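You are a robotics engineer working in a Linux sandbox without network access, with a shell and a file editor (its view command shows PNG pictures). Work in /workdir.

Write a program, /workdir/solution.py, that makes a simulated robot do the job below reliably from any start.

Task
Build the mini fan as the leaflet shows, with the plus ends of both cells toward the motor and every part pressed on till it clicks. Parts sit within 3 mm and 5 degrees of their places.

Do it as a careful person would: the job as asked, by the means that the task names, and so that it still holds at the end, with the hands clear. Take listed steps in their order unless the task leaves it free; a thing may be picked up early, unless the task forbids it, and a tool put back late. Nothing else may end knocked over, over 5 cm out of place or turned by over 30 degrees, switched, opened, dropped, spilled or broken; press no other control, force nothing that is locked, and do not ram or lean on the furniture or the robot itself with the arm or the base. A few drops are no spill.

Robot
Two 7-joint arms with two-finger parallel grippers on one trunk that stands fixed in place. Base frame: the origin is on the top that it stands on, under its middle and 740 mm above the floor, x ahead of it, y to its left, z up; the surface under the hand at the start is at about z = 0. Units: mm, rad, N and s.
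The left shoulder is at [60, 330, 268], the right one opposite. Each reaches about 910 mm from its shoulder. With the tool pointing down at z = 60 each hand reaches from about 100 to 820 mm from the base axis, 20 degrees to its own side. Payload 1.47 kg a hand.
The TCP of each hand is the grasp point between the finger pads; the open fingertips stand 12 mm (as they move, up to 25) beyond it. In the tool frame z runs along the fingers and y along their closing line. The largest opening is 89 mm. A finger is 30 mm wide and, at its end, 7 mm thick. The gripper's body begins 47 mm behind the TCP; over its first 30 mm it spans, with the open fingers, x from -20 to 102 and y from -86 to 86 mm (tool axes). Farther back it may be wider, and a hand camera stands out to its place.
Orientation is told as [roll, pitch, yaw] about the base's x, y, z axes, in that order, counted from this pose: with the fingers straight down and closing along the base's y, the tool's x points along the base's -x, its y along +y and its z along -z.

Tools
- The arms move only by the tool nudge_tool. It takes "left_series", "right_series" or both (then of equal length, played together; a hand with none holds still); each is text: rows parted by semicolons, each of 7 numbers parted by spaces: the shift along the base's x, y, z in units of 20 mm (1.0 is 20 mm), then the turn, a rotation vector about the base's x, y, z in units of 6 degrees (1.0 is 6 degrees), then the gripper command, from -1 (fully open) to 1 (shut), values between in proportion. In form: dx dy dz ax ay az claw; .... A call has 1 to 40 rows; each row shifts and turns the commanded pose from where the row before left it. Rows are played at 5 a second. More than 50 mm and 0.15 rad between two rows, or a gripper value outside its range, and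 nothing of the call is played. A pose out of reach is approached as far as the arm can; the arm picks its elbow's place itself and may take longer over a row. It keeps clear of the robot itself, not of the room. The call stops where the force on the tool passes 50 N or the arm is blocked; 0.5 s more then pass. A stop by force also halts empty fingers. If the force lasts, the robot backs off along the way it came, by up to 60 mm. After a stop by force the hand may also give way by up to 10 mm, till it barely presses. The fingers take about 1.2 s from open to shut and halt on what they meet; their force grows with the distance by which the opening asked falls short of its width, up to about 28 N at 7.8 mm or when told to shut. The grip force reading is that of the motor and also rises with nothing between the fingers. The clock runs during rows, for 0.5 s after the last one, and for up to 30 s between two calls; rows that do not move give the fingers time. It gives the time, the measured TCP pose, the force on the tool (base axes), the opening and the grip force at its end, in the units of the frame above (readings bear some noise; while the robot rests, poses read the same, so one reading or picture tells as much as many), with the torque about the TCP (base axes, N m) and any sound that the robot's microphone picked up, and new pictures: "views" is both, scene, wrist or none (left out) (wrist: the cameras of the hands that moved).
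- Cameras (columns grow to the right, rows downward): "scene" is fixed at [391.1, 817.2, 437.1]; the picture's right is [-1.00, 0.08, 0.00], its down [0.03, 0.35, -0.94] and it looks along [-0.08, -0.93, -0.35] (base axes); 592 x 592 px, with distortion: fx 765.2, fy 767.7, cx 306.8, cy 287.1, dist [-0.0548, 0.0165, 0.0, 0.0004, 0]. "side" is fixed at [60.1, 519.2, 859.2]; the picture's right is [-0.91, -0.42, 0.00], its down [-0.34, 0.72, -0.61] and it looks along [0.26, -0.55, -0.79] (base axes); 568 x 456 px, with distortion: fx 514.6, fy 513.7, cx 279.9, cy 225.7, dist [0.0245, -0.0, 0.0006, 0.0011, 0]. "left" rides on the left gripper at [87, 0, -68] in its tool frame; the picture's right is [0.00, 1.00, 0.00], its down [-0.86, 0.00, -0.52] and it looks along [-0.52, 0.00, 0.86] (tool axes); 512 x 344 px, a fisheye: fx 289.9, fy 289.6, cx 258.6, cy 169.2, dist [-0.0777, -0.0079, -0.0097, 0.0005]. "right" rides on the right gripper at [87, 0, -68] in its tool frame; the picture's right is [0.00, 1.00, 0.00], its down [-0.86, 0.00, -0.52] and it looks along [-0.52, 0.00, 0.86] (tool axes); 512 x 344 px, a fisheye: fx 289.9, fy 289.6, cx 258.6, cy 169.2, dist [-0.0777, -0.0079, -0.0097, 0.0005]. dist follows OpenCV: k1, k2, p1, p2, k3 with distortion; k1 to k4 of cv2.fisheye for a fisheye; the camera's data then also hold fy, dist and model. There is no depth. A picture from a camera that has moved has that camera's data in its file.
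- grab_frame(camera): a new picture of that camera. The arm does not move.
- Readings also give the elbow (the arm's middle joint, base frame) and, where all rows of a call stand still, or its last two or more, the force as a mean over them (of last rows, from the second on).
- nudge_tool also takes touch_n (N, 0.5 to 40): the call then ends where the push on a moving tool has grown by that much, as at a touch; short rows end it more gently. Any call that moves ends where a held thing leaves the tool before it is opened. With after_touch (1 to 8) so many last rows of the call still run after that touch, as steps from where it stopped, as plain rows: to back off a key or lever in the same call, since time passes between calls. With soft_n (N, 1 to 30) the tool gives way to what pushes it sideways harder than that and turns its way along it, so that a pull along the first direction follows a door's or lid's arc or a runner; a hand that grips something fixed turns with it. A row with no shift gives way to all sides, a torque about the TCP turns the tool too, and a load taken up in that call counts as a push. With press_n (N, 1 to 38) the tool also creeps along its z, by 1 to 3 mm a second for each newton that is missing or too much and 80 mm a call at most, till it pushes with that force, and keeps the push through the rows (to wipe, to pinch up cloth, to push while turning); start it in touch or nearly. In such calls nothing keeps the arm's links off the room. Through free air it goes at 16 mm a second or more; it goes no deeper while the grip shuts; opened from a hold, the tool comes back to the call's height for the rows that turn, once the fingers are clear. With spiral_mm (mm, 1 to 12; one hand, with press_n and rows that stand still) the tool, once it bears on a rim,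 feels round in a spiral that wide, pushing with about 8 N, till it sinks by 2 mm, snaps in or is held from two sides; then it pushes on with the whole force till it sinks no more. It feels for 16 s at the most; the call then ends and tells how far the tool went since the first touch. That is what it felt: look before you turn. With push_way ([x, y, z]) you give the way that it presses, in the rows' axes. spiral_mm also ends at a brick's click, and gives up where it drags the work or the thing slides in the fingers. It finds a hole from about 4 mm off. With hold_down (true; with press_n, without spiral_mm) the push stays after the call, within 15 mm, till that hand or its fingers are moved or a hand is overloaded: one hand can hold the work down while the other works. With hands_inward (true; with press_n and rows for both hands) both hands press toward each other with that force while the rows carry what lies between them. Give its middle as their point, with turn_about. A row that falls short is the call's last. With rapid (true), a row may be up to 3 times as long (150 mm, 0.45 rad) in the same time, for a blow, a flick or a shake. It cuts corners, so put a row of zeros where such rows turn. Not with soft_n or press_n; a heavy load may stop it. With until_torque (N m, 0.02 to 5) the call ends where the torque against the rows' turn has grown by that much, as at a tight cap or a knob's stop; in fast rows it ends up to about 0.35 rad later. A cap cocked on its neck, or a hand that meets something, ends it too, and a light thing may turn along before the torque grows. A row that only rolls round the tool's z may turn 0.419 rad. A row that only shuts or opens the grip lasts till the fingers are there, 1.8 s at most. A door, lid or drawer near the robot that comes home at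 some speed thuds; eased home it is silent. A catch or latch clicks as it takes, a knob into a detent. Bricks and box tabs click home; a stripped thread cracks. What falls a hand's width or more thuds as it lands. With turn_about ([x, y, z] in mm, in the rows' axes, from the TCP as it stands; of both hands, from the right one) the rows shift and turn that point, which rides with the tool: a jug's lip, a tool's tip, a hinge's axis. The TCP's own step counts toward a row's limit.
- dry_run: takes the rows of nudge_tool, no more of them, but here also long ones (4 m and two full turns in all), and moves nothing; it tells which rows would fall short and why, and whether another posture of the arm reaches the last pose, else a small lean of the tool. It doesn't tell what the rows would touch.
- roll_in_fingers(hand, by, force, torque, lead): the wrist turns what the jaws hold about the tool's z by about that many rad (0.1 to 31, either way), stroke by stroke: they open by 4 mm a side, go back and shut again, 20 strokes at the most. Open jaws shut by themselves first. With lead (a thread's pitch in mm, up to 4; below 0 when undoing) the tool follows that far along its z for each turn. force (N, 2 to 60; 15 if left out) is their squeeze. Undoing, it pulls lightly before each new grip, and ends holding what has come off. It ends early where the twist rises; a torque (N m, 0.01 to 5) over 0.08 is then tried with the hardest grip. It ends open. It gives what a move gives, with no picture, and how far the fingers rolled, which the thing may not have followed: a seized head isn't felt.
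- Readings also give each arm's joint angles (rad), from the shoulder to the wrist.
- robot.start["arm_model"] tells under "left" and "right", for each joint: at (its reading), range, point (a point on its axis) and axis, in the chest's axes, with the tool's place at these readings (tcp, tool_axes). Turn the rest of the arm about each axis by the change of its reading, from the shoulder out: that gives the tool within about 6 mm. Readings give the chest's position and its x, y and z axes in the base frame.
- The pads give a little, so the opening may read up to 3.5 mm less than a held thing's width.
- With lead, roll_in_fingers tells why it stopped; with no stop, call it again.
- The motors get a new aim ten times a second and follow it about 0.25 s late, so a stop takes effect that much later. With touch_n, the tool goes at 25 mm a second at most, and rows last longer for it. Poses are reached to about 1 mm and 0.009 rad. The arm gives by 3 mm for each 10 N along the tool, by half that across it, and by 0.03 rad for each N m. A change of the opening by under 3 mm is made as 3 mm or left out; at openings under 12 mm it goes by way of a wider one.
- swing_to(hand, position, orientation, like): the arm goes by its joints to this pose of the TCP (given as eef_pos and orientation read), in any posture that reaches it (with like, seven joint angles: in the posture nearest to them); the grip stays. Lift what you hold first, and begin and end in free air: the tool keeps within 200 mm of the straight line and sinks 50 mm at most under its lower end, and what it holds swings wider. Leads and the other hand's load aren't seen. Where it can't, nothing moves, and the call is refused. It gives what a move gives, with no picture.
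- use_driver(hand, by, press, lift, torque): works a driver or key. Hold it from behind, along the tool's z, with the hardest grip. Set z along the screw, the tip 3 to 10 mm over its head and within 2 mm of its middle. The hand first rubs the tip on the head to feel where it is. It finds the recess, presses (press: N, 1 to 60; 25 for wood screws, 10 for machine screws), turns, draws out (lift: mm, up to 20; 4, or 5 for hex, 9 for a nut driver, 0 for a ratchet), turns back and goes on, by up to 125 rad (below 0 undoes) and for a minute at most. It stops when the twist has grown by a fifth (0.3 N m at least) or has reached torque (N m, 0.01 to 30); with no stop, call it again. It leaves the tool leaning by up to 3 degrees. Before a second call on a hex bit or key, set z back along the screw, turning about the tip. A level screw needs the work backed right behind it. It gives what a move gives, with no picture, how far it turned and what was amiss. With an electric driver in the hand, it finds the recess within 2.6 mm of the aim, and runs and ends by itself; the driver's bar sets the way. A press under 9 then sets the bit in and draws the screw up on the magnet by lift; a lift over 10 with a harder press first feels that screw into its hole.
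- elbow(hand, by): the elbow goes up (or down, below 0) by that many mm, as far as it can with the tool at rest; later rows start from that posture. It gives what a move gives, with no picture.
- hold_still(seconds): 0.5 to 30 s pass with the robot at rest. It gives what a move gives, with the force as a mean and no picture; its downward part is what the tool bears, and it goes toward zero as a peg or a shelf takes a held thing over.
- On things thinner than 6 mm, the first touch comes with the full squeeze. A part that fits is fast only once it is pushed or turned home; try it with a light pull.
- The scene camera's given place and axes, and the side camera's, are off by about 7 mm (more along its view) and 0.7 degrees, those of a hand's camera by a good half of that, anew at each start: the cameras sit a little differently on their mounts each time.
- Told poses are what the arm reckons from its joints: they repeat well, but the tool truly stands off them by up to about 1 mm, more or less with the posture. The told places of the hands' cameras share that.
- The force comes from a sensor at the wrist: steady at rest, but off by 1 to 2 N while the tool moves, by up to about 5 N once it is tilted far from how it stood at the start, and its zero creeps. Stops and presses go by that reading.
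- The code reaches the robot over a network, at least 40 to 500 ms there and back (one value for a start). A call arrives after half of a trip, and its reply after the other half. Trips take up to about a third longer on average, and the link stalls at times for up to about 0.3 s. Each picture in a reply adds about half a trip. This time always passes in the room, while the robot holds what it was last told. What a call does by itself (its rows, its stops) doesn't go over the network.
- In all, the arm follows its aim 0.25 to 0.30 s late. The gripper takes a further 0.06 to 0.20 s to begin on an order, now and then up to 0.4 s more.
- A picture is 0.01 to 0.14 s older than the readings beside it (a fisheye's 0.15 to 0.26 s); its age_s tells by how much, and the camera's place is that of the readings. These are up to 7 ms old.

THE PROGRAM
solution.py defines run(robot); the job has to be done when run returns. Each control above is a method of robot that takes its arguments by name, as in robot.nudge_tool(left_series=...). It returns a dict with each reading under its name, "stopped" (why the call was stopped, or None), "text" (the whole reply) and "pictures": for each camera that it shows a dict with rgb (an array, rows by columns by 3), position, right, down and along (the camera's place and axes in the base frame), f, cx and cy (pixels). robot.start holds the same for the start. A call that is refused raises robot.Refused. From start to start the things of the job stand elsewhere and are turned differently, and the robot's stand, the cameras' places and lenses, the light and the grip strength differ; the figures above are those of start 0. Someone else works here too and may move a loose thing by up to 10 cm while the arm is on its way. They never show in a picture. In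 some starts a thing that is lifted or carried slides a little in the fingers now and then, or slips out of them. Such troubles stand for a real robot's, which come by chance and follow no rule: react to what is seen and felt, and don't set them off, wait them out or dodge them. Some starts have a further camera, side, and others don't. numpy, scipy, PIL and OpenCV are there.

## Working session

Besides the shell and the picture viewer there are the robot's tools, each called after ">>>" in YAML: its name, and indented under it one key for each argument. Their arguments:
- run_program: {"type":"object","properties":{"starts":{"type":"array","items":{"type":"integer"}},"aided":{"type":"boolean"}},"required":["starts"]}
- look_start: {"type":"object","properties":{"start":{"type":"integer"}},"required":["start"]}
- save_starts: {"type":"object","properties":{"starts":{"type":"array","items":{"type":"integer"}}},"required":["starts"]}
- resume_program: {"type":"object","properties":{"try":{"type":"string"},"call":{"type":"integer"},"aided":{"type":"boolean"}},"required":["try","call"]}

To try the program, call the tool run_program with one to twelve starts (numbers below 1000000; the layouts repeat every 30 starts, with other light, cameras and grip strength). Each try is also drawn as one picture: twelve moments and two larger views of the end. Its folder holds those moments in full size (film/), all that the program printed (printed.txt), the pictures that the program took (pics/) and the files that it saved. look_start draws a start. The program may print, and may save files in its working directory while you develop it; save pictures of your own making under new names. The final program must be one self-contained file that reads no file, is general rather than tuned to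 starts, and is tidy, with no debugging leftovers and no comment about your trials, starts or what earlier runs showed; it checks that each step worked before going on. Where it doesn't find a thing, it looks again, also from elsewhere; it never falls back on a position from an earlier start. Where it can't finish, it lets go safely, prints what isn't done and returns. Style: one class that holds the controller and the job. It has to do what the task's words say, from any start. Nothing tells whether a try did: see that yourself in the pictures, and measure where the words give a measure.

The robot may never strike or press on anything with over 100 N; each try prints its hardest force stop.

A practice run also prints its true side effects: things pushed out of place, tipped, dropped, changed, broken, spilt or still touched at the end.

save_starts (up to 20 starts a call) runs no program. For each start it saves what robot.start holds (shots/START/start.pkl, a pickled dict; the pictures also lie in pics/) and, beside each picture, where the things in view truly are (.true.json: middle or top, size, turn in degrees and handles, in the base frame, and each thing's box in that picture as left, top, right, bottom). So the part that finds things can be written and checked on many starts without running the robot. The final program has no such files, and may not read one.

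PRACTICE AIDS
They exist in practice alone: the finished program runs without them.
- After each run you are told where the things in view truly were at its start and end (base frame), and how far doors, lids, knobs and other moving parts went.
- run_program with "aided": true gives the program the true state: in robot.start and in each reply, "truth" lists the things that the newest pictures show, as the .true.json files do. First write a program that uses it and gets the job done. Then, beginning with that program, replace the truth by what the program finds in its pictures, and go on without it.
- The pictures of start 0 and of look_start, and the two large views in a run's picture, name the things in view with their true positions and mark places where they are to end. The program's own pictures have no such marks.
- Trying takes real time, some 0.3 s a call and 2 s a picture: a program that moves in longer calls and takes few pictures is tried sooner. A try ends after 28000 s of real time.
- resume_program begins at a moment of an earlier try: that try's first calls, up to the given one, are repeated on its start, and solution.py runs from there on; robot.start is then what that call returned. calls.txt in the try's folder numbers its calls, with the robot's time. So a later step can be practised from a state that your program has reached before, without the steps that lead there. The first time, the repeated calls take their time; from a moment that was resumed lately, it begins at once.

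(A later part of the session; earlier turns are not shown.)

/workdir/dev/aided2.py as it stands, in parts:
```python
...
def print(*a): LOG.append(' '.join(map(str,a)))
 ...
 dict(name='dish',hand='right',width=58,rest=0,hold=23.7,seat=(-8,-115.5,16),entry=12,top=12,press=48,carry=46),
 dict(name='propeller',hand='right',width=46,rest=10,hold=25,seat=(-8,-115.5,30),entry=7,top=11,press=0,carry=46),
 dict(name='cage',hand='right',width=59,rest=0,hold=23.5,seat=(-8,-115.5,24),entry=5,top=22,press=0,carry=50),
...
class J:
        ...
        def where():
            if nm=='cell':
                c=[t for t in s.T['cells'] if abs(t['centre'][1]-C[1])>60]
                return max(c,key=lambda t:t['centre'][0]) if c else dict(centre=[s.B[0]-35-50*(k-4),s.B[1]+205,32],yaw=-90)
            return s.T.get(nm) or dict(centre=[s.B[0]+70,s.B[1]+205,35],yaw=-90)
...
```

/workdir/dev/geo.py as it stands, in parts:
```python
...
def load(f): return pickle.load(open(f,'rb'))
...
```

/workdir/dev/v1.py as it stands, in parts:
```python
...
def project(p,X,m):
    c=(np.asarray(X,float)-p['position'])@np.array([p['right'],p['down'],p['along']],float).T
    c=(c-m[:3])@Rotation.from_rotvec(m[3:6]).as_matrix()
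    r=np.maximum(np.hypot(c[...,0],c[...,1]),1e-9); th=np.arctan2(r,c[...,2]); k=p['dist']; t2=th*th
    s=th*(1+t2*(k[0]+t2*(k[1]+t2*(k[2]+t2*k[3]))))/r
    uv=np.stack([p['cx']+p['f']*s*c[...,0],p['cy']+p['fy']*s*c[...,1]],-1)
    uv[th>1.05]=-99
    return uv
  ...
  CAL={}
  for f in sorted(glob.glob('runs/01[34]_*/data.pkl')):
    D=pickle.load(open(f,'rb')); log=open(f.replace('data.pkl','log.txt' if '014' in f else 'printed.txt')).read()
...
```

View /workdir/m1.png

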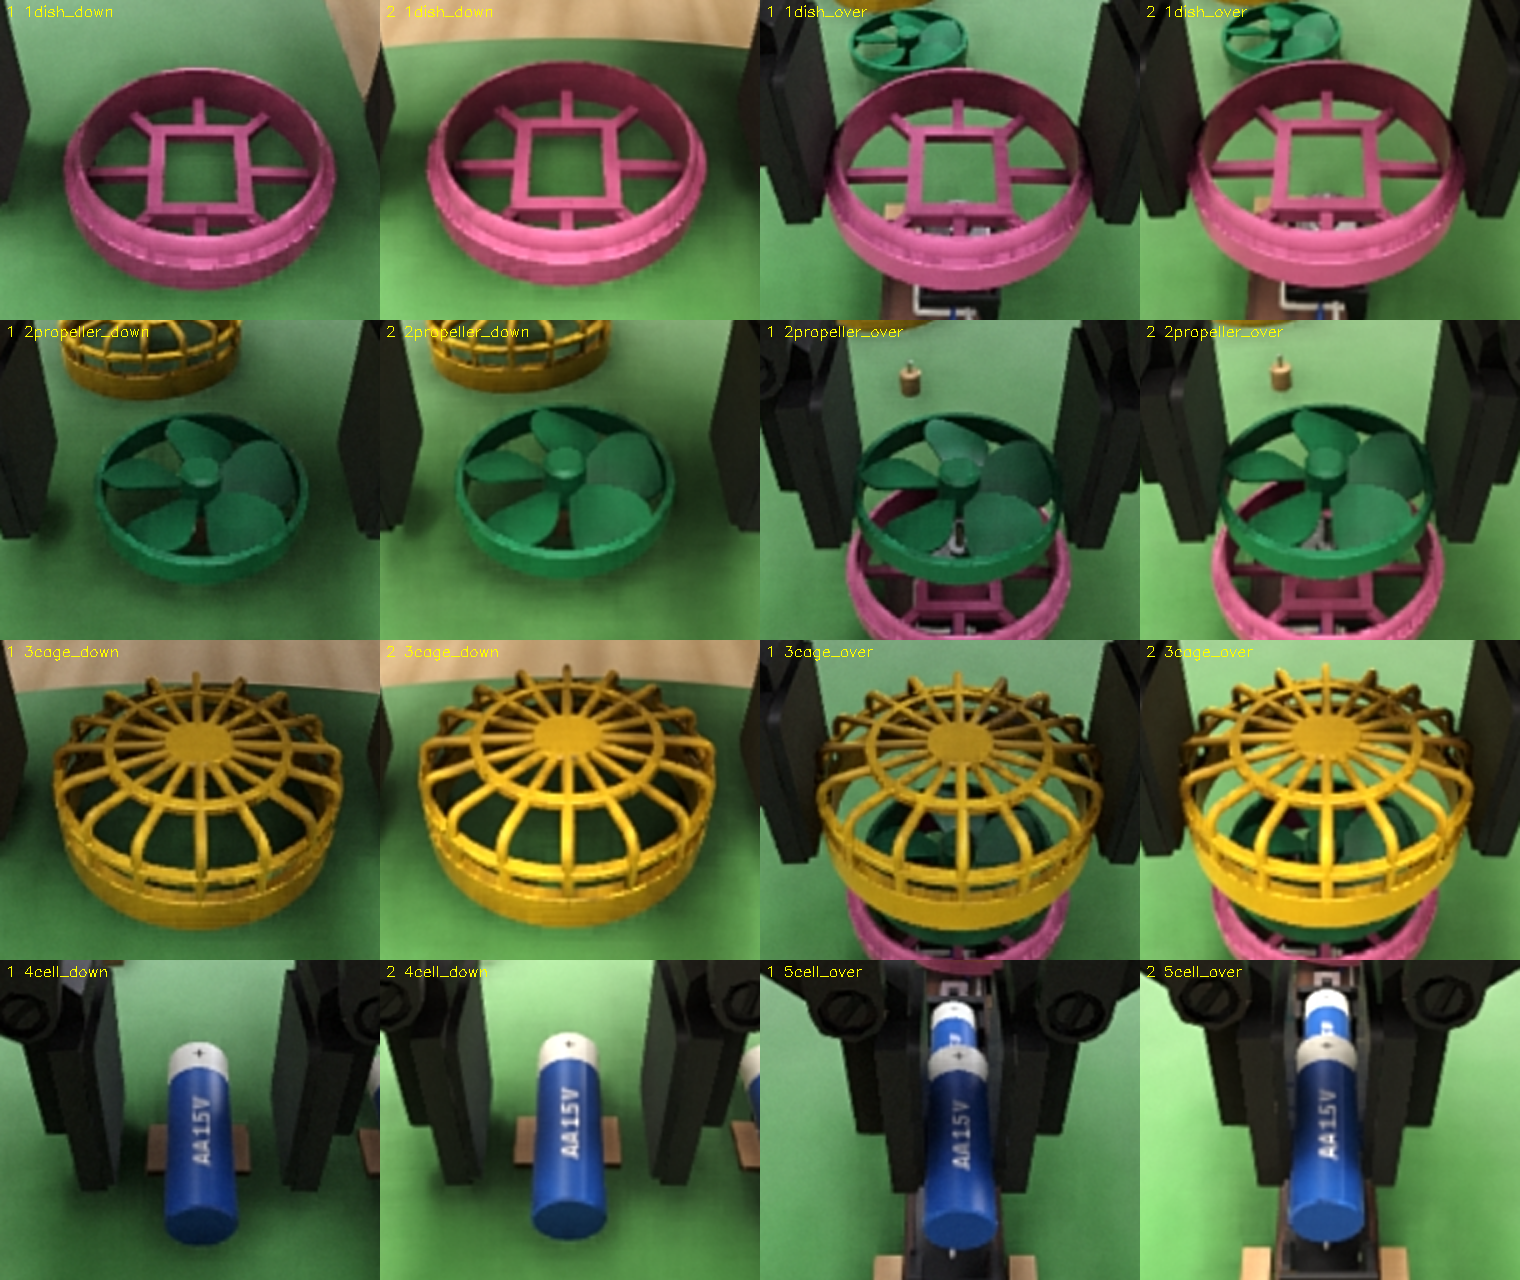

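View /workdir/m2.png

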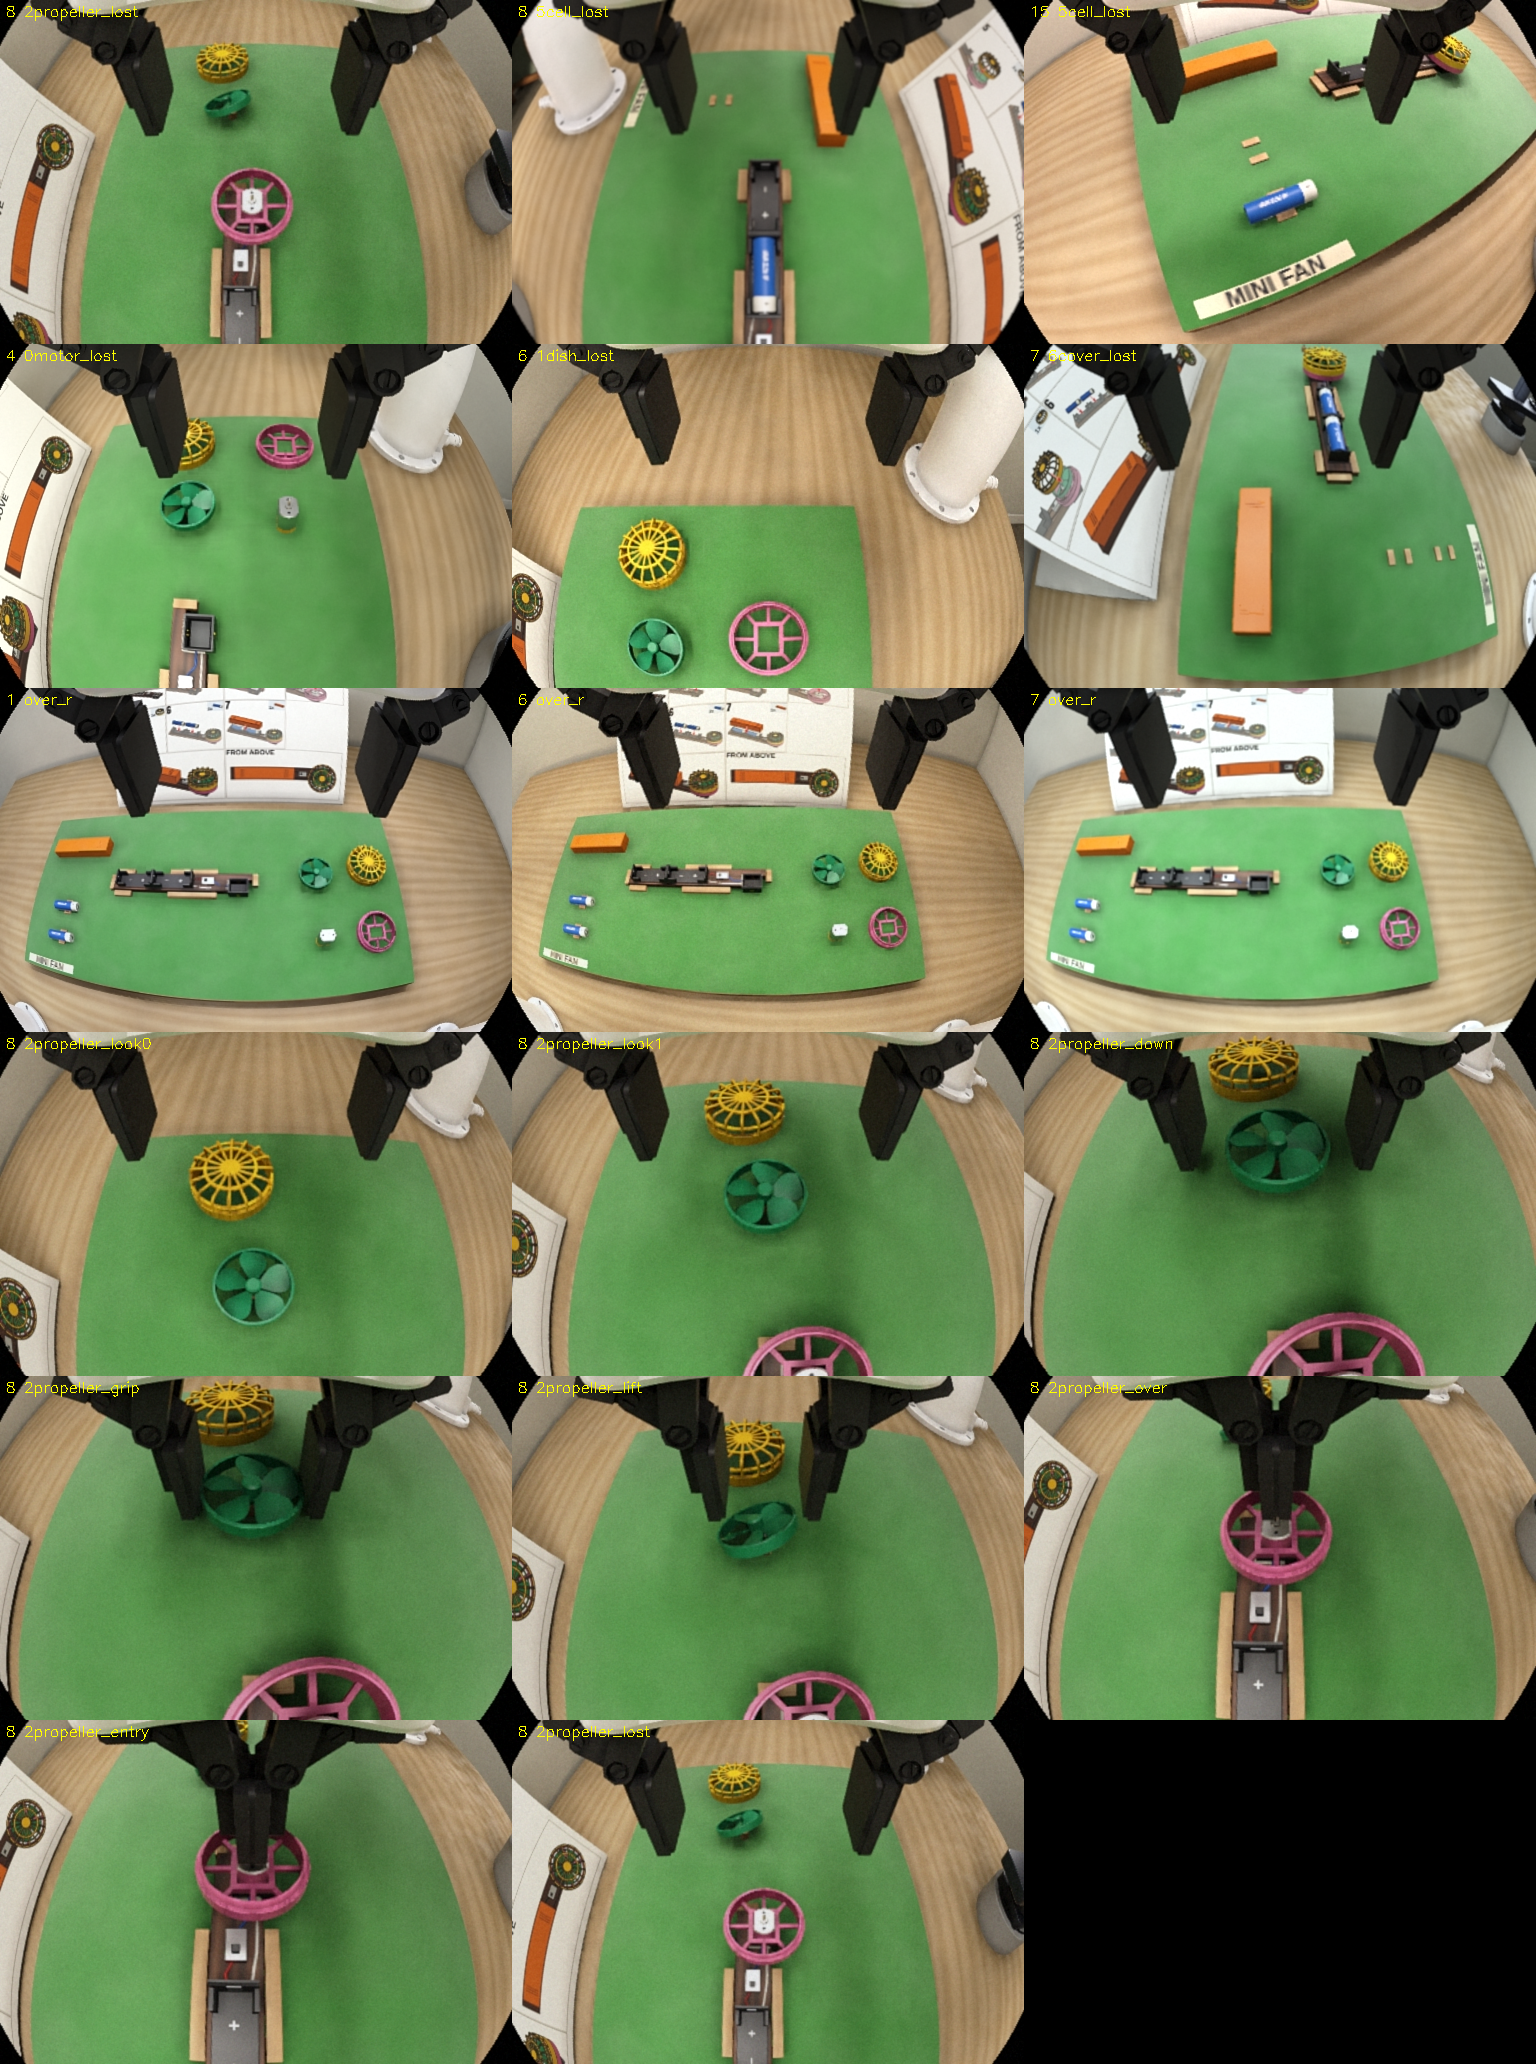

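```bash
cd /workdir; cat > t.py <<'E'
import sys; sys.path.insert(0,'dev')
from v1 import *
CAL=pickle.load(open('cal.pkl','rb'))
def ring(r,z,n=48):
    a=np.arange(n)*2*np.pi/n; return np.c_[r*np.cos(a),r*np.sin(a),np.full(n,z)]
P={'motor':np.clip(ring(8,24.6),[-6,-99,0],[6,99,99]),'dish':np.r_[ring(27,0),ring(26,12)],'propeller':np.r_[ring(22,11),ring(22,16)],'cage':np.r_[ring(28,0),ring(28,12)],
 'cell':np.array([[x,y,10] for x in(-5,5) for y in(-24,24)]),'cover':np.array([[x,y,z] for x in(-12,12) for y in(-58,58) for z in (1,19)])}
names=list(P)+['all']
H={n:np.zeros((400,400)) for n in names}
for f in sorted(glob.glob('runs/01[34]_*/data.pkl')):
    D=pickle.load(open(f,'rb')); refs=[]
    for d in D:
        if (f,d['hand']) not in CAL: continue
        m=CAL[f,d['hand']][0]; p=d['pic']; im=cv2.GaussianBlur(p['rgb'].astype(np.float32),(0,0),0.8)+8
        a=np.log(im[...,0]/im[...,1]); b=np.log(im[...,2]/im[...,1]); g=(a<-0.2)&(b<-0.15)&(im[...,1]>60)
        a0,b0=np.median(a[g]),np.median(b[g]); refs.append((a0,b0,np.median(im[...,1][g])))
        a-=a0;b-=b0; ok=im.max(2)>0.35*refs[-1][2]
        H['all']+=np.histogram2d(b[ok],a[ok],400,[[-1.5,2.5],[-1.5,2.5]])[0]
        for n in P:
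            if n in d['tag'] and d['tag'].endswith(('look0','look1','down')):
                tr=[t for t in d['truth'] if n in t['name']]
                for t in tr:
                    uv=project(p,P[n]+[*t['centre'][:2],25],m)
                    if uv.min()<0: continue
                    M=np.zeros(a.shape,np.uint8); cv2.fillConvexPoly(M,cv2.convexHull(uv.astype(np.int32)),1); M=M>0
                    H[n]+=np.histogram2d(b[M],a[M],400,[[-1.5,2.5],[-1.5,2.5]])[0]
    refs=np.array(refs); print(f,refs.mean(0).round(2),refs.std(0).round(2))
out=[]
for n in names:
    h=np.log1p(H[n]); h=cv2.applyColorMap((255*h/h.max()).astype(np.uint8),cv2.COLORMAP_JET)
    for v in np.arange(-1.5,2.5,0.5):
        k=int((v+1.5)*100); h[k,::3]=255; h[::3,k]=255; cv2.putText(h,'%g'%v,(k+2,395),0,0.35,(255,255,255)); cv2.putText(h,'%g'%v,(2,k-2),0,0.35,(255,255,255))
    cv2.putText(h,n,(50,20),0,0.6,(255,255,255)); out.append(h)
out.append(out[0]*0)
cv2.imwrite('m1.png',np.vstack([np.hstack(out[:4]),np.hstack(out[4:])]))
E
python t.py
```

```text
runs/013_start3/data.pkl [ -0.45  -0.5  143.6 ] [ 0.04  0.03 24.89]
runs/013_start8/data.pkl [ -0.43  -0.57 154.93] [0.02 0.02 9.16]
runs/014_start1/data.pkl [ -0.47  -0.48 159.39] [ 0.02  0.03 11.93]
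runs/014_start15/data.pkl [ -0.41  -0.52 161.79] [ 0.02  0.03 10.13]
runs/014_start2/data.pkl [ -0.42  -0.56 191.04] [ 0.02  0.03 15.69]
runs/014_start25/data.pkl [ -0.4   -0.56 173.35] [ 0.02  0.02 12.43]
runs/014_start4/data.pkl [ -0.47  -0.54 164.4 ] [ 0.02  0.02 12.97]
runs/014_start5/data.pkl [ -0.38  -0.58 173.85] [ 0.02  0.03 15.3 ]
runs/014_start6/data.pkl [ -0.42  -0.59 162.26] [ 0.02  0.03 11.37]
runs/014_start7/data.pkl [ -0.51  -0.5  170.62] [ 0.02  0.03 14.5 ]
```

View /workdir/m1.png

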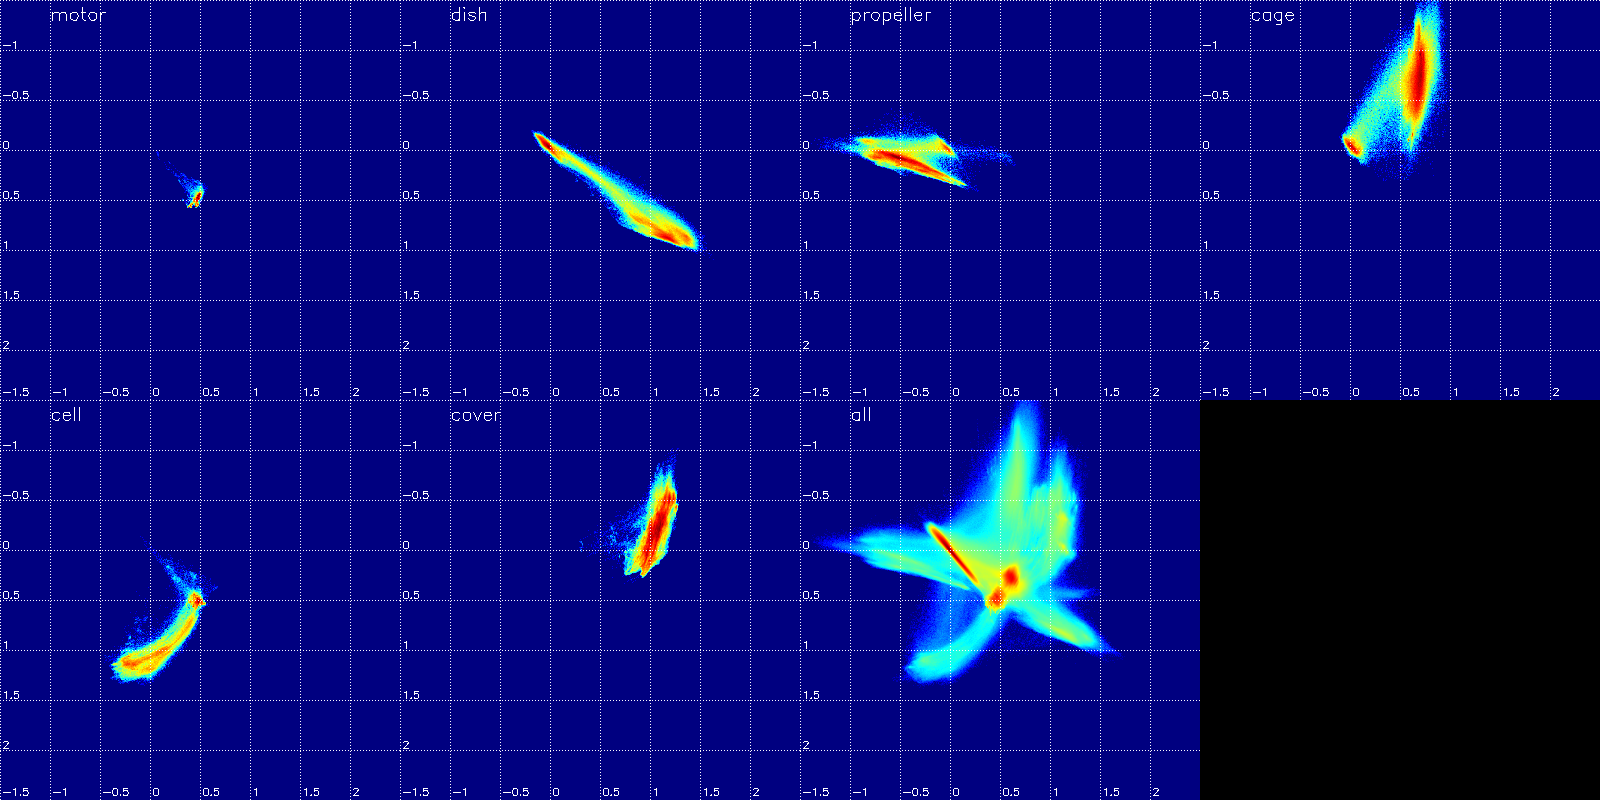

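```bash
cd /workdir; cat > t.py <<'E'
import pickle,glob,numpy as np
for f in sorted(glob.glob('runs/01[34]_*/data.pkl')):
    D=pickle.load(open(f,'rb')); ref=None
    for d in D:
        nm=d['tag'][1:].split('_')[0]; h=d['hand']; tcp=np.array(d['state'][h+'_eef_pos'])
        tr=[t for t in d['truth'] or [] if nm in t['name']]
        if not tr or not d['tag'].endswith(('grip','lift','over','entry','in')): continue
        t=min(tr,key=lambda t:np.linalg.norm(np.array(t['centre'])-tcp)); rel=np.array(t['centre'])-tcp
        if d['tag'].endswith('grip'): ref=(rel,t['yaw'],t['tilt']); continue
        if np.abs(rel-ref[0]).max()>1.2 or abs(t['yaw']-ref[1])>1 or abs(t['tilt']-ref[2])>1:
            print(f[5:-9],d['tag'],(rel-ref[0]).round(1),t['yaw']-ref[1],ref[2],t['tilt'],d['state'][h+'_opening'],d['state'][h+'_grasp_force'])
E
python t.py; grep -h -B3 -A3 "LOST\|MOVED" runs/014_*/log.txt | cut -c1-220 | head -80; python -c "
import pickle
D=pickle.load(open('runs/014_start4/data.pkl','rb'))
for t in D[0]['truth']: print(t)
print(D[3]['state']['text']); print({k:v for k,v in D[3]['pic'].items() if k!='rgb'})"
```

```text
013_start8 2propeller_lift [  4.4  -6.  -37.1] 26.0 1 30 30.0 1.5
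013_start8 2propeller_over [  23.3 -108.7  -37.4] 26.0 1 30 0.0 22.2
013_start8 2propeller_entry [  22.9 -109.4  -30.6] 26.0 1 30 0.0 21.8
013_start8 3cage_over [-0.5 -0.1  1.5] -4.0 0 0 58.8 26.3
013_start8 3cage_entry [0.2 0.4 1.7] -4.0 0 0 58.8 25.6
013_start8 3cage_in [ 0.1 -0.   1.6] -4.0 0 0 58.8 25.7
013_start8 5cell_lift [  0.   -0.5 -35.8] 0.0 1 2 0.0 21.4
013_start8 5cell_over [ -0.6 -54.8 -19.9] 1.0 1 9 0.0 21.2
013_start8 5cell_entry [ -0.3 -54.8 -12.4] 1.0 1 9 0.0 21.8
014_start1 4cell_over [0.  0.5 1. ] 0.0 2 6 14.0 28.0
014_start1 4cell_in [-0.3 -0.4  0.3] 0.0 2 6 14.0 27.9
014_start25 0motor_in [-0.2  0.5  1.6] 0.0 0 0 14.9 28.2
014_start25 1dish_in [0.5 0.6 6.4] 0.0 0 0 58.1 26.0
014_start6 0motor_over [ 0.2  0.4 -3. ] 0.0 0 0 14.8 28.0
014_start6 0motor_in [ 0.4  0.4 -2.2] 0.0 0 0 14.8 28.0
014_start6 3cage_in [0.4 0.4 1.3] 0.0 0 1 59.2 26.8
1dish right 250.44959572736389
   1dish_look0 77.2 tcp [299.7, -219.7, 121.0] true [285.0, -220.0, 31.0] rel [-14.7, -0.3, -90.0] -90.0 0 w 88.8 g 0.1
   1dish_look1 80.5 tcp [286.4, -219.7, 100.5] true [250.0, -141.0, 31.0] rel [-36.4, 78.7, -69.5] -90.0 0 w 88.8 g 0.0
   MOVED [ 285. -220.] {'name': 'guard dish', 'centre': [250.0, -141.0, 31.0], 'size': [58.0, 58.0, 12.0], 'yaw': -90.0, 'tilt': 0, 'foot_top_z': [25.0, 37.0]}
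   1dish_look0 84.8 tcp [265.3, -140.6, 120.4] true [250.0, -141.0, 31.0] rel [-15.3, -0.4, -89.4] -90.0 0 w 88.8 g 0.0
   1dish_look1 88.1 tcp [251.3, -141.1, 99.8] true [250.0, -141.0, 31.0] rel [-1.3, 0.1, -68.8] -90.0 0 w 88.8 g 0.1
   1dish_down 92.0 tcp [249.9, -141.0, 48.6] true [250.0, -141.0, 31.0] rel [0.1, 0.0, -17.6] -90.0 0 w 78.0 g 0.1
--
   5cell_grip 289.7 tcp [225.3, 280.2, 114.9] true [215.0, 280.0, 32.0] rel [-10.3, -0.2, -82.9] -90.0 3 w 0.0 g 20.2
       291.6 STOP ['right hand out of reach, approached as far as the arm can: row 2 (row 2: the arm would meet the other arm; short by 12.0 mm and 0.0 rad)']
   g 19.9 0.0
   LOST 5cell 291.6 [224.7 280.3 130. ]
       293.3 STOP ['right hand out of reach, approached as far as the arm can: row 1 (row 1: the arm would meet the other arm; short by 20.0 mm and 0.0 rad)']
   5cell_lost 293.3 tcp [224.7, 280.3, 130.8] true [215.0, 280.0, 32.0] rel [-9.7, -0.3, -98.8] -90.0 3 w 71.6 g 0.1
   5cell_look0 296.5 tcp [231.0, 280.4, 119.4] true [215.0, 280.0, 32.0] rel [-16.0, -0.4, -87.4] -90.0 3 w 88.7 g 0.0
--
   0motor_grip 53.5 tcp [229.9, -194.9, 66.8] true [230.0, -195.0, 42.0] rel [0.1, -0.1, -24.8] -90.0 0 w 14.8 g 27.7
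   g 28.5 14.8
       56.1 STOP ['stopped in row 4 (right hand): the held thing left the tool; the commanded pose is now the measured one']
   LOST 0motor 56.1 [ 265.6 -140.9  102.5]
   0motor_lost 57.4 tcp [266.0, -140.7, 169.8] true [239.0, -182.0, 42.0] rel [-27.0, -41.3, -127.8] -90.0 0 w 66.5 g 0.1
   0motor_look0 61.5 tcp [253.3, -181.9, 118.9] true [239.0, -182.0, 42.0] rel [-14.3, -0.1, -76.9] -90.0 0 w 88.9 g 0.0
   0motor_look1 64.8 tcp [239.8, -181.6, 98.9] true [239.0, -182.0, 42.0] rel [-0.8, -0.4, -56.9] -90.0 0 w 88.9 g 0.1
--
   1dish_look0 111.8 tcp [299.9, -219.2, 120.3] true [285.0, -220.0, 31.0] rel [-14.9, -0.8, -89.3] -90.0 0 w 88.4 g 0.0
   1dish_look1 115.7 tcp [285.7, -219.8, 100.3] true [285.0, -220.0, 31.0] rel [-0.7, -0.2, -69.3] -90.0 0 w 88.4 g 0.1
   1dish_down 121.7 tcp [285.3, -220.2, 48.6] true [287.0, -154.0, 31.0] rel [1.7, 66.2, -17.6] -89.0 0 w 78.5 g 0.1
   MOVED LATE [ 285. -220.] {'name': 'guard dish', 'centre': [287.0, -154.0, 31.0], 'size': [58.0, 58.0, 12.0], 'yaw': -89.0, 'tilt': 0, 'foot_top_z': [25.0, 37.0]}
   1dish_grip 124.6 tcp [284.9, -220.3, 49.4] true [287.0, -154.0, 31.0] rel [2.1, 66.3, -18.4] -89.0 0 w 0.0 g 21.9
       126.3 STOP ['stopped in row 3 (right hand): the held thing left the tool; the commanded pose is now the measured one']
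   g 22.6 0.0
   LOST 1dish 126.3 [ 285.  -220.4   75.5]
   1dish_lost 128.0 tcp [284.6, -221.0, 169.6] true [287.0, -154.0, 31.0] rel [2.4, 67.0, -138.6] -89.0 0 w 82.4 g 0.0
   1dish_look0 133.0 tcp [302.2, -153.9, 119.3] true [287.0, -154.0, 31.0] rel [-15.2, -0.1, -88.3] -89.0 0 w 88.7 g 0.0
   1dish_look1 136.8 tcp [287.2, -154.5, 98.5] true [287.0, -154.0, 31.0] rel [-0.2, 0.5, -67.5] -89.0 0 w 88.7 g 0.0
--
   6cover_grip 301.2 tcp [420.1, 229.8, 56.4] true [420.0, 230.0, 35.0] rel [-0.1, 0.2, -21.4] -90.0 0 w 25.6 g 28.1
       303.5 STOP ['stopped in row 3 (right hand): the held thing left the tool; the commanded pose is now the measured one']
   g 10.5 0.0
   LOST 6cover 303.5 [419.3 230.1  93.2]
   6cover_lost 305.3 tcp [419.5, 229.8, 170.3] true [436.0, 230.0, 35.0] rel [16.5, 0.2, -135.3] -90.0 0 w 64.4 g 0.1
   6cover_look0 310.1 tcp [450.3, 230.2, 120.2] true [436.0, 230.0, 35.0] rel [-14.3, -0.2, -85.2] -90.0 0 w 88.8 g 0.0
   6cover_look1 313.9 tcp [436.0, 230.8, 99.4] true [436.0, 230.0, 35.0] rel [0.0, -0.8, -64.4] -90.0 0 w 88.8 g 0.1
{'name': 'fan motor', 'centre': [230.0, -195.0, 42.0], 'size': [20.0, 15.0, 34.0], 'yaw': -90.0, 'tilt': 0, 'foot_top_z': [25.0, 59.0]}
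{'name': 'guard dish', 'centre': [235.0, -270.0, 31.0], 'size': [58.0, 58.0, 12.0], 'yaw': -90.0, 'tilt': 0, 'foot_top_z': [25.0, 37.0]}
{'name': 'fan propeller', 'centre': [320.0, -190.0, 41.0], 'size': [46.0, 46.0, 11.0], 'yaw': -90.0, 'tilt': 0, 'foot_top_z': [35.0, 46.0]}
{'name': 'guard cage', 'centre': [335.0, -270.0, 36.0], 'size': [59.0, 59.0, 22.0], 'yaw': -90.0, 'tilt': 0, 'foot_top_z': [25.0, 47.0]}
{'name': 'blue cell', 'centre': [215.0, 180.0, 32.0], 'size': [50.0, 14.0, 14.0], 'yaw': -90.0, 'tilt': 2, 'foot_top_z': [25.0, 39.0]}
{'name': 'blue cell', 'centre': [265.0, 180.0, 32.0], 'size': [50.0, 14.0, 14.0], 'yaw': -90.0, 'tilt': 2, 'foot_top_z': [25.0, 39.0]}
{'name': 'battery cover', 'centre': [370.0, 180.0, 35.0], 'size': [118.0, 26.0, 20.0], 'yaw': -90.0, 'tilt': 0, 'foot_top_z': [25.0, 45.0]}
{'name': 'fan stick', 'centre': [308.0, -5.0, 38.0], 'size': [200.0, 31.0, 26.0], 'yaw': -90.0, 'tilt': 0, 'foot_top_z': [25.0, 51.0]}
{'name': 'mini fan board', 'centre': [300.0, -25.0, 21.0], 'size': [600.0, 290.0, 41.0], 'yaw': -90.0, 'tilt': 0, 'foot_top_z': [0.0, 41.0]}
{'name': 'mini fan leaflet', 'centre': [568.0, -94.0, 133.0], 'size': [420.0, 193.0, 265.0], 'yaw': -87.0, 'tilt': 0, 'foot_top_z': [0.0, 265.0]}
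time_s: 32.5
left_eef_pos: [279.6, 520.2, 340.1]
left_orientation: [-0.002, 0.002, 1.574]
left_contact_force: [0.3, 0.0, 0.0]
left_ft_torque: [-0.01, 0.03, 0.0]
left_opening: 88.9
left_grasp_force: 0.2
left_joint angles: [-0.651, -0.639, -0.044, 2.283, -0.024, 1.497, -2.251]
left_elbow: [-46.9, 251.1, 534.1]
right_eef_pos: [357.1, 28.7, 110.3]
right_orientation: [-0.004, -0.002, -1.574]
right_contact_force: [-0.4, 0.0, -0.1]
right_ft_torque: [-0.01, -0.07, -0.01]
right_opening: 88.5
right_grasp_force: 0.0
right_joint angles: [-1.073, -0.454, 1.892, 2.189, 0.569, 0.888, -1.101]
right_elbow: [35.0, -180.1, 524.1]
right joints allow a turn about the tool's z of: [3.665, -2.269]
chest position: [-0.1, -0.1, 268.0]
chest axes: [[1.0, 0.0, 0.0], [0.0, 1.0, 0.0], [0.0, 0.0, 1.0]]
{'position': array([357., 116., 178.]), 'right': array([ 1.    , -0.0023, -0.0038]), 'down': array([-0.    , -0.8546,  0.5193]), 'along': array([-0.0045, -0.5193, -0.8546]), 'f': 289.9, 'cx': 258.6, 'cy': 169.2, 'fy': 289.6, 'dist': array([-0.0777, -0.0079, -0.0097,  0.0005]), 'model': 'fisheye', 'age_s': 0.232}
```

```bash
cd /workdir; python -c "
import pickle,numpy as np
from scipy.spatial.transform import Rotation as R
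D=pickle.load(open('runs/014_start4/data.pkl','rb'))
for d in D[:14]:
    h=d['hand'];p=d['pic']; A=R.from_euler('xyz',d['state'][h+'_orientation']).as_matrix()@np.diag([-1.,1,-1])
    print(p['position'],((p['position']-d['state'][h+'_eef_pos'])@A).round(2),(np.array([p['right'],p['down'],p['along']])@A).round(4).ravel())
"; cat runs/014_start4/pics/*0_right.json | head -50
```

```text
[183.7 -60.7 368. ] [ 86.5  -0.1 -67.6] [-1.000e-04  1.000e+00  2.000e-04 -8.558e-01  1.000e-04 -5.172e-01
 -5.172e-01 -3.000e-04  8.559e-01]
[352.2  29.2 178.4] [ 86.93  -0.48 -68.13] [ 3.300e-03  1.000e+00  3.000e-04 -8.557e-01  3.000e-03 -5.175e-01
 -5.175e-01  1.500e-03  8.557e-01]
[397.6  -1.2 198.6] [ 86.6   -0.16 -67.8 ] [-2.000e-04  1.000e+00 -5.000e-04 -8.560e-01 -5.000e-04 -5.169e-01
 -5.169e-01  3.000e-04  8.560e-01]
[357. 116. 178.] [ 87.16  -0.65 -67.87] [ 9.000e-04  1.000e+00 -2.000e-04 -8.556e-01  7.000e-04 -5.176e-01
 -5.176e-01  6.000e-04  8.556e-01]
[270.2  29.2 177.8] [ 86.4    0.09 -67.8 ] [ 6.000e-04  1.000e+00  7.000e-04 -8.563e-01  9.000e-04 -5.165e-01
 -5.165e-01 -4.000e-04  8.563e-01]
[224.9  -0.7 197.1] [ 86.06   0.13 -67.97] [ 1.300e-03  1.000e+00  1.700e-03 -8.572e-01  2.000e-03 -5.150e-01
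 -5.150e-01 -8.000e-04  8.572e-01]
[312.   90.  193.2] [ 86.77   0.32 -67.87] [ 1.000e-03  1.000e+00  1.000e-03 -8.559e-01  1.500e-03 -5.170e-01
 -5.170e-01 -4.000e-04  8.559e-01]
[ 159.9 -195.5  188.1] [ 86.74   0.19 -67.43] [-4.000e-04  1.000e+00  1.500e-03 -8.564e-01  3.000e-04 -5.162e-01
 -5.162e-01 -1.400e-03  8.564e-01]
[ 232.2 -109.4  167.8] [ 86.6    0.35 -68.  ] [ 1.600e-03  1.000e+00  0.000e+00 -8.564e-01  1.400e-03 -5.163e-01
 -5.163e-01  8.000e-04  8.564e-01]
[ 230.3 -107.9  134.7] [ 86.86   0.16 -68.07] [ 5.000e-04  1.000e+00  1.300e-03 -8.559e-01  1.100e-03 -5.170e-01
 -5.170e-01 -9.000e-04  8.559e-01]
[ 230.4 -108.   134.7] [ 86.77   0.36 -68.07] [ 4.000e-04  1.000e+00  1.400e-03 -8.559e-01  1.100e-03 -5.170e-01
 -5.170e-01 -1.000e-03  8.559e-01]
[266.9 -53.6 237.9] [ 86.62   0.67 -68.71] [ 5.000e-04  1.000e+00  1.600e-03 -8.550e-01  1.200e-03 -5.187e-01
 -5.187e-01 -1.200e-03  8.550e-01]
[ 166.5 -181.9  187. ] [ 86.53   0.21 -68.45] [ 1.000e-03  1.000e+00  1.100e-03 -8.556e-01  1.500e-03 -5.176e-01
 -5.176e-01 -5.000e-04  8.556e-01]
[239.6 -94.3 165.9] [ 86.69  -0.35 -67.78] [ 2.600e-03  1.000e+00 -3.000e-04 -8.557e-01  2.100e-03 -5.175e-01
 -5.175e-01  1.600e-03  8.557e-01]
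{"position": [317.9, -225.2, 337.3], "right": [-0.0013, 1.0, 0.0001], "down": [0.8562, 0.0011, 0.5168], "along": [0.5168, 0.0008, -0.8562], "f": 289.9, "cx": 258.6, "cy": 169.2, "fy": 289.6, "dist": [-0.0777, -0.0079, -0.0097, 0.0005], "model": "fisheye", "age_s": 0.229}{"position": [232.2, -109.4, 167.8], "right": [1.0, -0.0036, 0.003], "down": [-0.0046, -0.8564, 0.5163], "along": [0.0007, -0.5163, -0.8564], "f": 289.9, "cx": 258.6, "cy": 169.2, "fy": 289.6, "dist": [-0.0777, -0.0079, -0.0097, 0.0005], "model": "fisheye", "age_s": 0.216}
```

```bash
cd /workdir; cat > dev/vis.py <<'E'
import math
from types import SimpleNamespace as Record
import cv2
import numpy as np
from scipy.spatial.transform import Rotation

def ring(radius, z, n=48):
    a = np.arange(n) * 2 * math.pi / n
    return np.c_[radius * np.cos(a), radius * np.sin(a), np.full(n, z)]
def box(x, y, heights):
    return np.array([[i * x, j * y, z] for z in heights for i, j in ((1, 1), (-1, 1), (-1, -1), (1, -1))], float)
def can(r, flat, z):
    return np.clip(ring(r, z), [-99, -flat, -99], [99, flat, 99])
def rod(r, x):
    return ring(r, x)[:, ::-1] + [0, 0, 7]
DIMS = dict(motor=[9.9, 7.4, 24.6, 10.0, 7.5], dish=[29, 8, 27.5, 12, 10.3, 7.8, 1.2], propeller=[23, 4, 10], cage=[29.5, 6, 20, 21, 28, 15],
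            cell=[7, -25, 7, 24], cover=[59, 13, 20])
def shapes(name, d):
    if name == 'motor': return [('face', 'grey', can(d[0], d[1], d[2])), ('solid', 'yellow', np.r_[can(d[3], d[4], 0), can(d[3], d[4], 3)]), ('solid', None, can(10, 7.5, 23))]
    if name == 'dish': return [('solid', 'pink', np.r_[ring(d[0], 0), ring(d[0], d[1]), ring(d[2], d[3])]), ('hole', 'pink', box(d[4], d[5], [d[6]]))]
    if name == 'propeller': return [('solid', 'teal', np.r_[ring(d[0], d[1]), ring(d[0], d[2])])]
    if name == 'cage': return [('solid', 'yellow', np.r_[ring(d[0], 0), ring(d[0], d[1])]), ('face', 'yellow', ring(d[2], d[3])), ('solid', None, ring(d[4], d[5]))]
    if name == 'cell': return [('solid', 'blue', np.r_[rod(d[0], d[1]), rod(d[0], 14)]), ('solid', 'grey', np.r_[rod(d[2], 14), rod(d[2], d[3])])]
    if name == 'cover': return [('solid', 'orange', box(d[0], d[1], [0, d[2]]))]

def frame(position=(0, 0, 0), turn=(0, 0, 0)):
    T = np.eye(4); T[:3, :3] = Rotation.from_rotvec(turn).as_matrix(); T[:3, 3] = position
    return T
def carry(T, X): return np.asarray(X, float) @ T[:3, :3].T + T[:3, 3]

def make_view(picture, mount):
    rgb = picture['rgb'].astype(np.float32)
    soft = cv2.GaussianBlur(rgb, (0, 0), 0.8) + 8
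    a, b = np.log(soft[..., 0] / soft[..., 1]), np.log(soft[..., 2] / soft[..., 1])
    green = (a < -0.2) & (b < -0.15) & (soft[..., 1] > 60)
    a -= np.median(a[green]) + 0.45; b -= np.median(b[green]) + 0.52
    light = soft.max(2) / np.median(soft[..., 1][green])
    tint, hue = np.hypot(a, b), np.degrees(np.arctan2(b, a))
    def sector(low, high, least): return (hue > low) & (hue < high) & (tint > least)
    masks = dict(board=sector(-143, -120, 0.25), teal=(sector(-180, -144, 0.3)), yellow=sector(-100, -68, 0.5),
                 orange=sector(-70, -25, 0.45), pink=sector(5, 50, 0.25), blue=sector(95, 170, 0.25),
                 grey=(tint < 0.17) & (light > 0.42), dark=(tint < 0.3) & (light <= 0.42))
    told = np.eye(4); told[:3] = np.c_[picture['right'], picture['down'], picture['along'], picture['position']]
    return Record(rgb=rgb, masks={k: m.astype(np.float32) for k, m in masks.items()}, told=told, camera=told @ frame(mount[:3], mount[3:]),
                  f=np.array([picture['f'], picture['fy']]), centre=np.array([picture['cx'], picture['cy']]), dist=picture['dist'])

def project(view, X):
    c = (X - view.camera[:3, 3]) @ view.camera[:3, :3]
    r = np.maximum(np.hypot(c[..., 0], c[..., 1]), 1e-9)
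    angle = np.arctan2(r, c[..., 2])
    bent = np.where(angle < 1.05, angle * np.polyval([*view.dist[::-1], 1], angle ** 2), 9)
    return view.centre + view.f * c[..., :2] * (bent / r)[..., None]
def sample(image, uv):
    uv = uv.astype(np.float32)
    return cv2.remap(image, uv[..., 0], uv[..., 1], cv2.INTER_LINEAR)

def outline(view, shapes, pose):
    """Points of the model that lie on a visible colour edge, with the edge's outward direction in the picture."""
    local = np.linalg.inv(view.camera) @ pose
    def flat(P):
        c = carry(local, P); return (c[:, :2] / np.maximum(c[:, 2:], 1) * view.f).astype(np.float32)
    whole = cv2.convexHull(flat(np.vstack([s[2] for s in shapes])))
    facing = local[:3, 2] @ local[:3, 3] < 0
    for k, (kind, colour, P) in enumerate(shapes):
        if colour is None or (kind != 'solid' and not facing): continue
        q = flat(P); i = cv2.convexHull(q, returnPoints=False)[:, 0]; i = np.r_[i, i[0]]
        run = np.r_[0, np.cumsum(np.linalg.norm(np.diff(q[i], axis=0), axis=1))]
        n = int(np.clip(run[-1] / 3, 24, 120))
        at = np.interp((np.arange(n) + 0.5) * run[-1] / n, run, np.arange(len(i)))
        j = at.astype(int); w = (at - j)[:, None]
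        X = P[i[j]] * (1 - w) + P[i[j + 1]] * w
        step = P[i[j + 1]] - P[i[j]]
        uv = project(view, carry(pose, X))
        along = project(view, carry(pose, X + 0.01 * step)) - uv
        normal = np.c_[along[:, 1], -along[:, 0]] / np.maximum(np.linalg.norm(along, axis=1), 1e-9)[:, None]
        keep = (uv > 5).all(1) & (uv < np.array(view.rgb.shape[1::-1]) - 6).all(1)
        if kind == 'solid': keep &= np.array([cv2.pointPolygonTest(whole, tuple(map(float, p)), True) for p in flat(X)]) < 0.7
        if keep.any(): yield colour, X[keep], uv[keep], normal[keep] * (-1 if kind == 'hole' else 1), (k, i[j][keep], i[j + 1][keep], w[keep])

def edges(view, colour, uv, normal, reach):
    """How far along each normal the colour ends, and whether it does so clearly."""
    s = np.arange(-reach - 3, reach + 3.01, 0.5)
    line = uv[:, None] + normal[:, None] * s[:, None]
    inside, rgb = sample(view.masks[colour], line), sample(view.rgb, line)
    n = len(s) - 12
    drop = sum(inside[:, 6 - k:6 - k + n] - inside[:, 6 + k:6 + k + n] for k in (1, 2, 3, 4)) / 4
    best = np.argmax(drop - 0.25 * np.abs(s[6:-6]) / reach, axis=1)
    rows = np.arange(len(uv))
    window = rgb[rows[:, None], best[:, None] + np.arange(1, 12)]
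    change = window[:, :2].mean(1) - window[:, -2:].mean(1)
    slope = np.maximum(np.einsum('nkc,nc->nk', -np.diff(window, axis=1), change), 0) ** 2 + 1e-6
    offset = s[best + 6] + slope @ np.arange(-2.25, 2.3, 0.5) / slope.sum(1)
    return offset, drop[rows, best] > 0.5

def fit(shapes, views, pose, spread, reaches=(14, 10, 7, 5, 3, 3), pivot=(0, 0, 0), debug=None):
    """The pose near this one at which the model's outline lies on the colour edges; and the share of the outline that does."""
    start, x = pose, np.zeros(6)
    def moved(x): return start @ frame(pivot) @ frame(x[:3], x[3:]) @ frame(-np.array(pivot))
    steps = np.diag([0.1] * 3 + [0.002] * 3); prior = np.diag(1 / np.array(spread, float) ** 2)
    for reach in reaches:
        pose = moved(x); J, r, ok, dbg = [], [], [], []
        shifted = [moved(x + d) for d in steps]
        for view in views:
            for colour, X, uv, normal, idx in outline(view, shapes, pose):
                offset, clear = edges(view, colour, uv, normal, reach)
                J.append(np.stack([((project(view, carry(T, X)) - uv) * normal).sum(1) for T in shifted], 1) / steps.diagonal())
                r.append(offset); ok.append(clear); dbg.append((view, uv, normal, offset, clear, idx))
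        if not r: return pose, 0
        J, r, ok = np.vstack(J), np.concatenate(r), np.concatenate(ok)
        d = np.zeros(6)
        for _ in range(6):
            w = ok / (1 + ((r - J @ d) / (reach / 5)) ** 2) / reach ** 2 * 4
            d = np.linalg.solve((J.T * w) @ J + prior, (J.T * w) @ r - prior @ x)
        x += d
    if debug is not None: debug[:] = dbg
    return moved(x), np.mean(ok & (np.abs(r - J @ d) < 1.2))
E
cat > t.py <<'E'
import sys,pickle,glob,re; sys.path.insert(0,'dev')
from vis import *
COL=dict(board=(0,90,0),teal=(200,200,0),yellow=(0,255,255),orange=(0,120,255),pink=(255,0,255),blue=(255,0,0),grey=(255,255,255),dark=(70,70,70))
ims=[]
for run,pat in [('014_start1','over_r|0motor_look1|2propeller_over|3cage_look1'),('014_start5','over_r|3cage_over|5cell_over|6cover_over'),('014_start7','over_r|0motor_over|2propeller_down|6cover_look1'),('014_start15','over_r|2propeller_look1|4cell_look1|3cage_done'),('014_start2','6cover_look1|6cover_done|6cover_look0|2propeller_look0')]:
    for d in pickle.load(open(f'runs/{run}/data.pkl','rb')):
        if re.fullmatch(pat,d['tag']):
            v=make_view(d['pic'],np.zeros(6)); o=np.zeros(v.rgb.shape,np.uint8)
            for k,c in COL.items(): o[v.masks[k]>0]=c
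            ims.append(o[::-1,::-1])
cv2.imwrite('m1.png',np.vstack([np.hstack(ims[i:i+4]) for i in range(0,20,4)]))
E
python t.py
```

```text
(no output)
```

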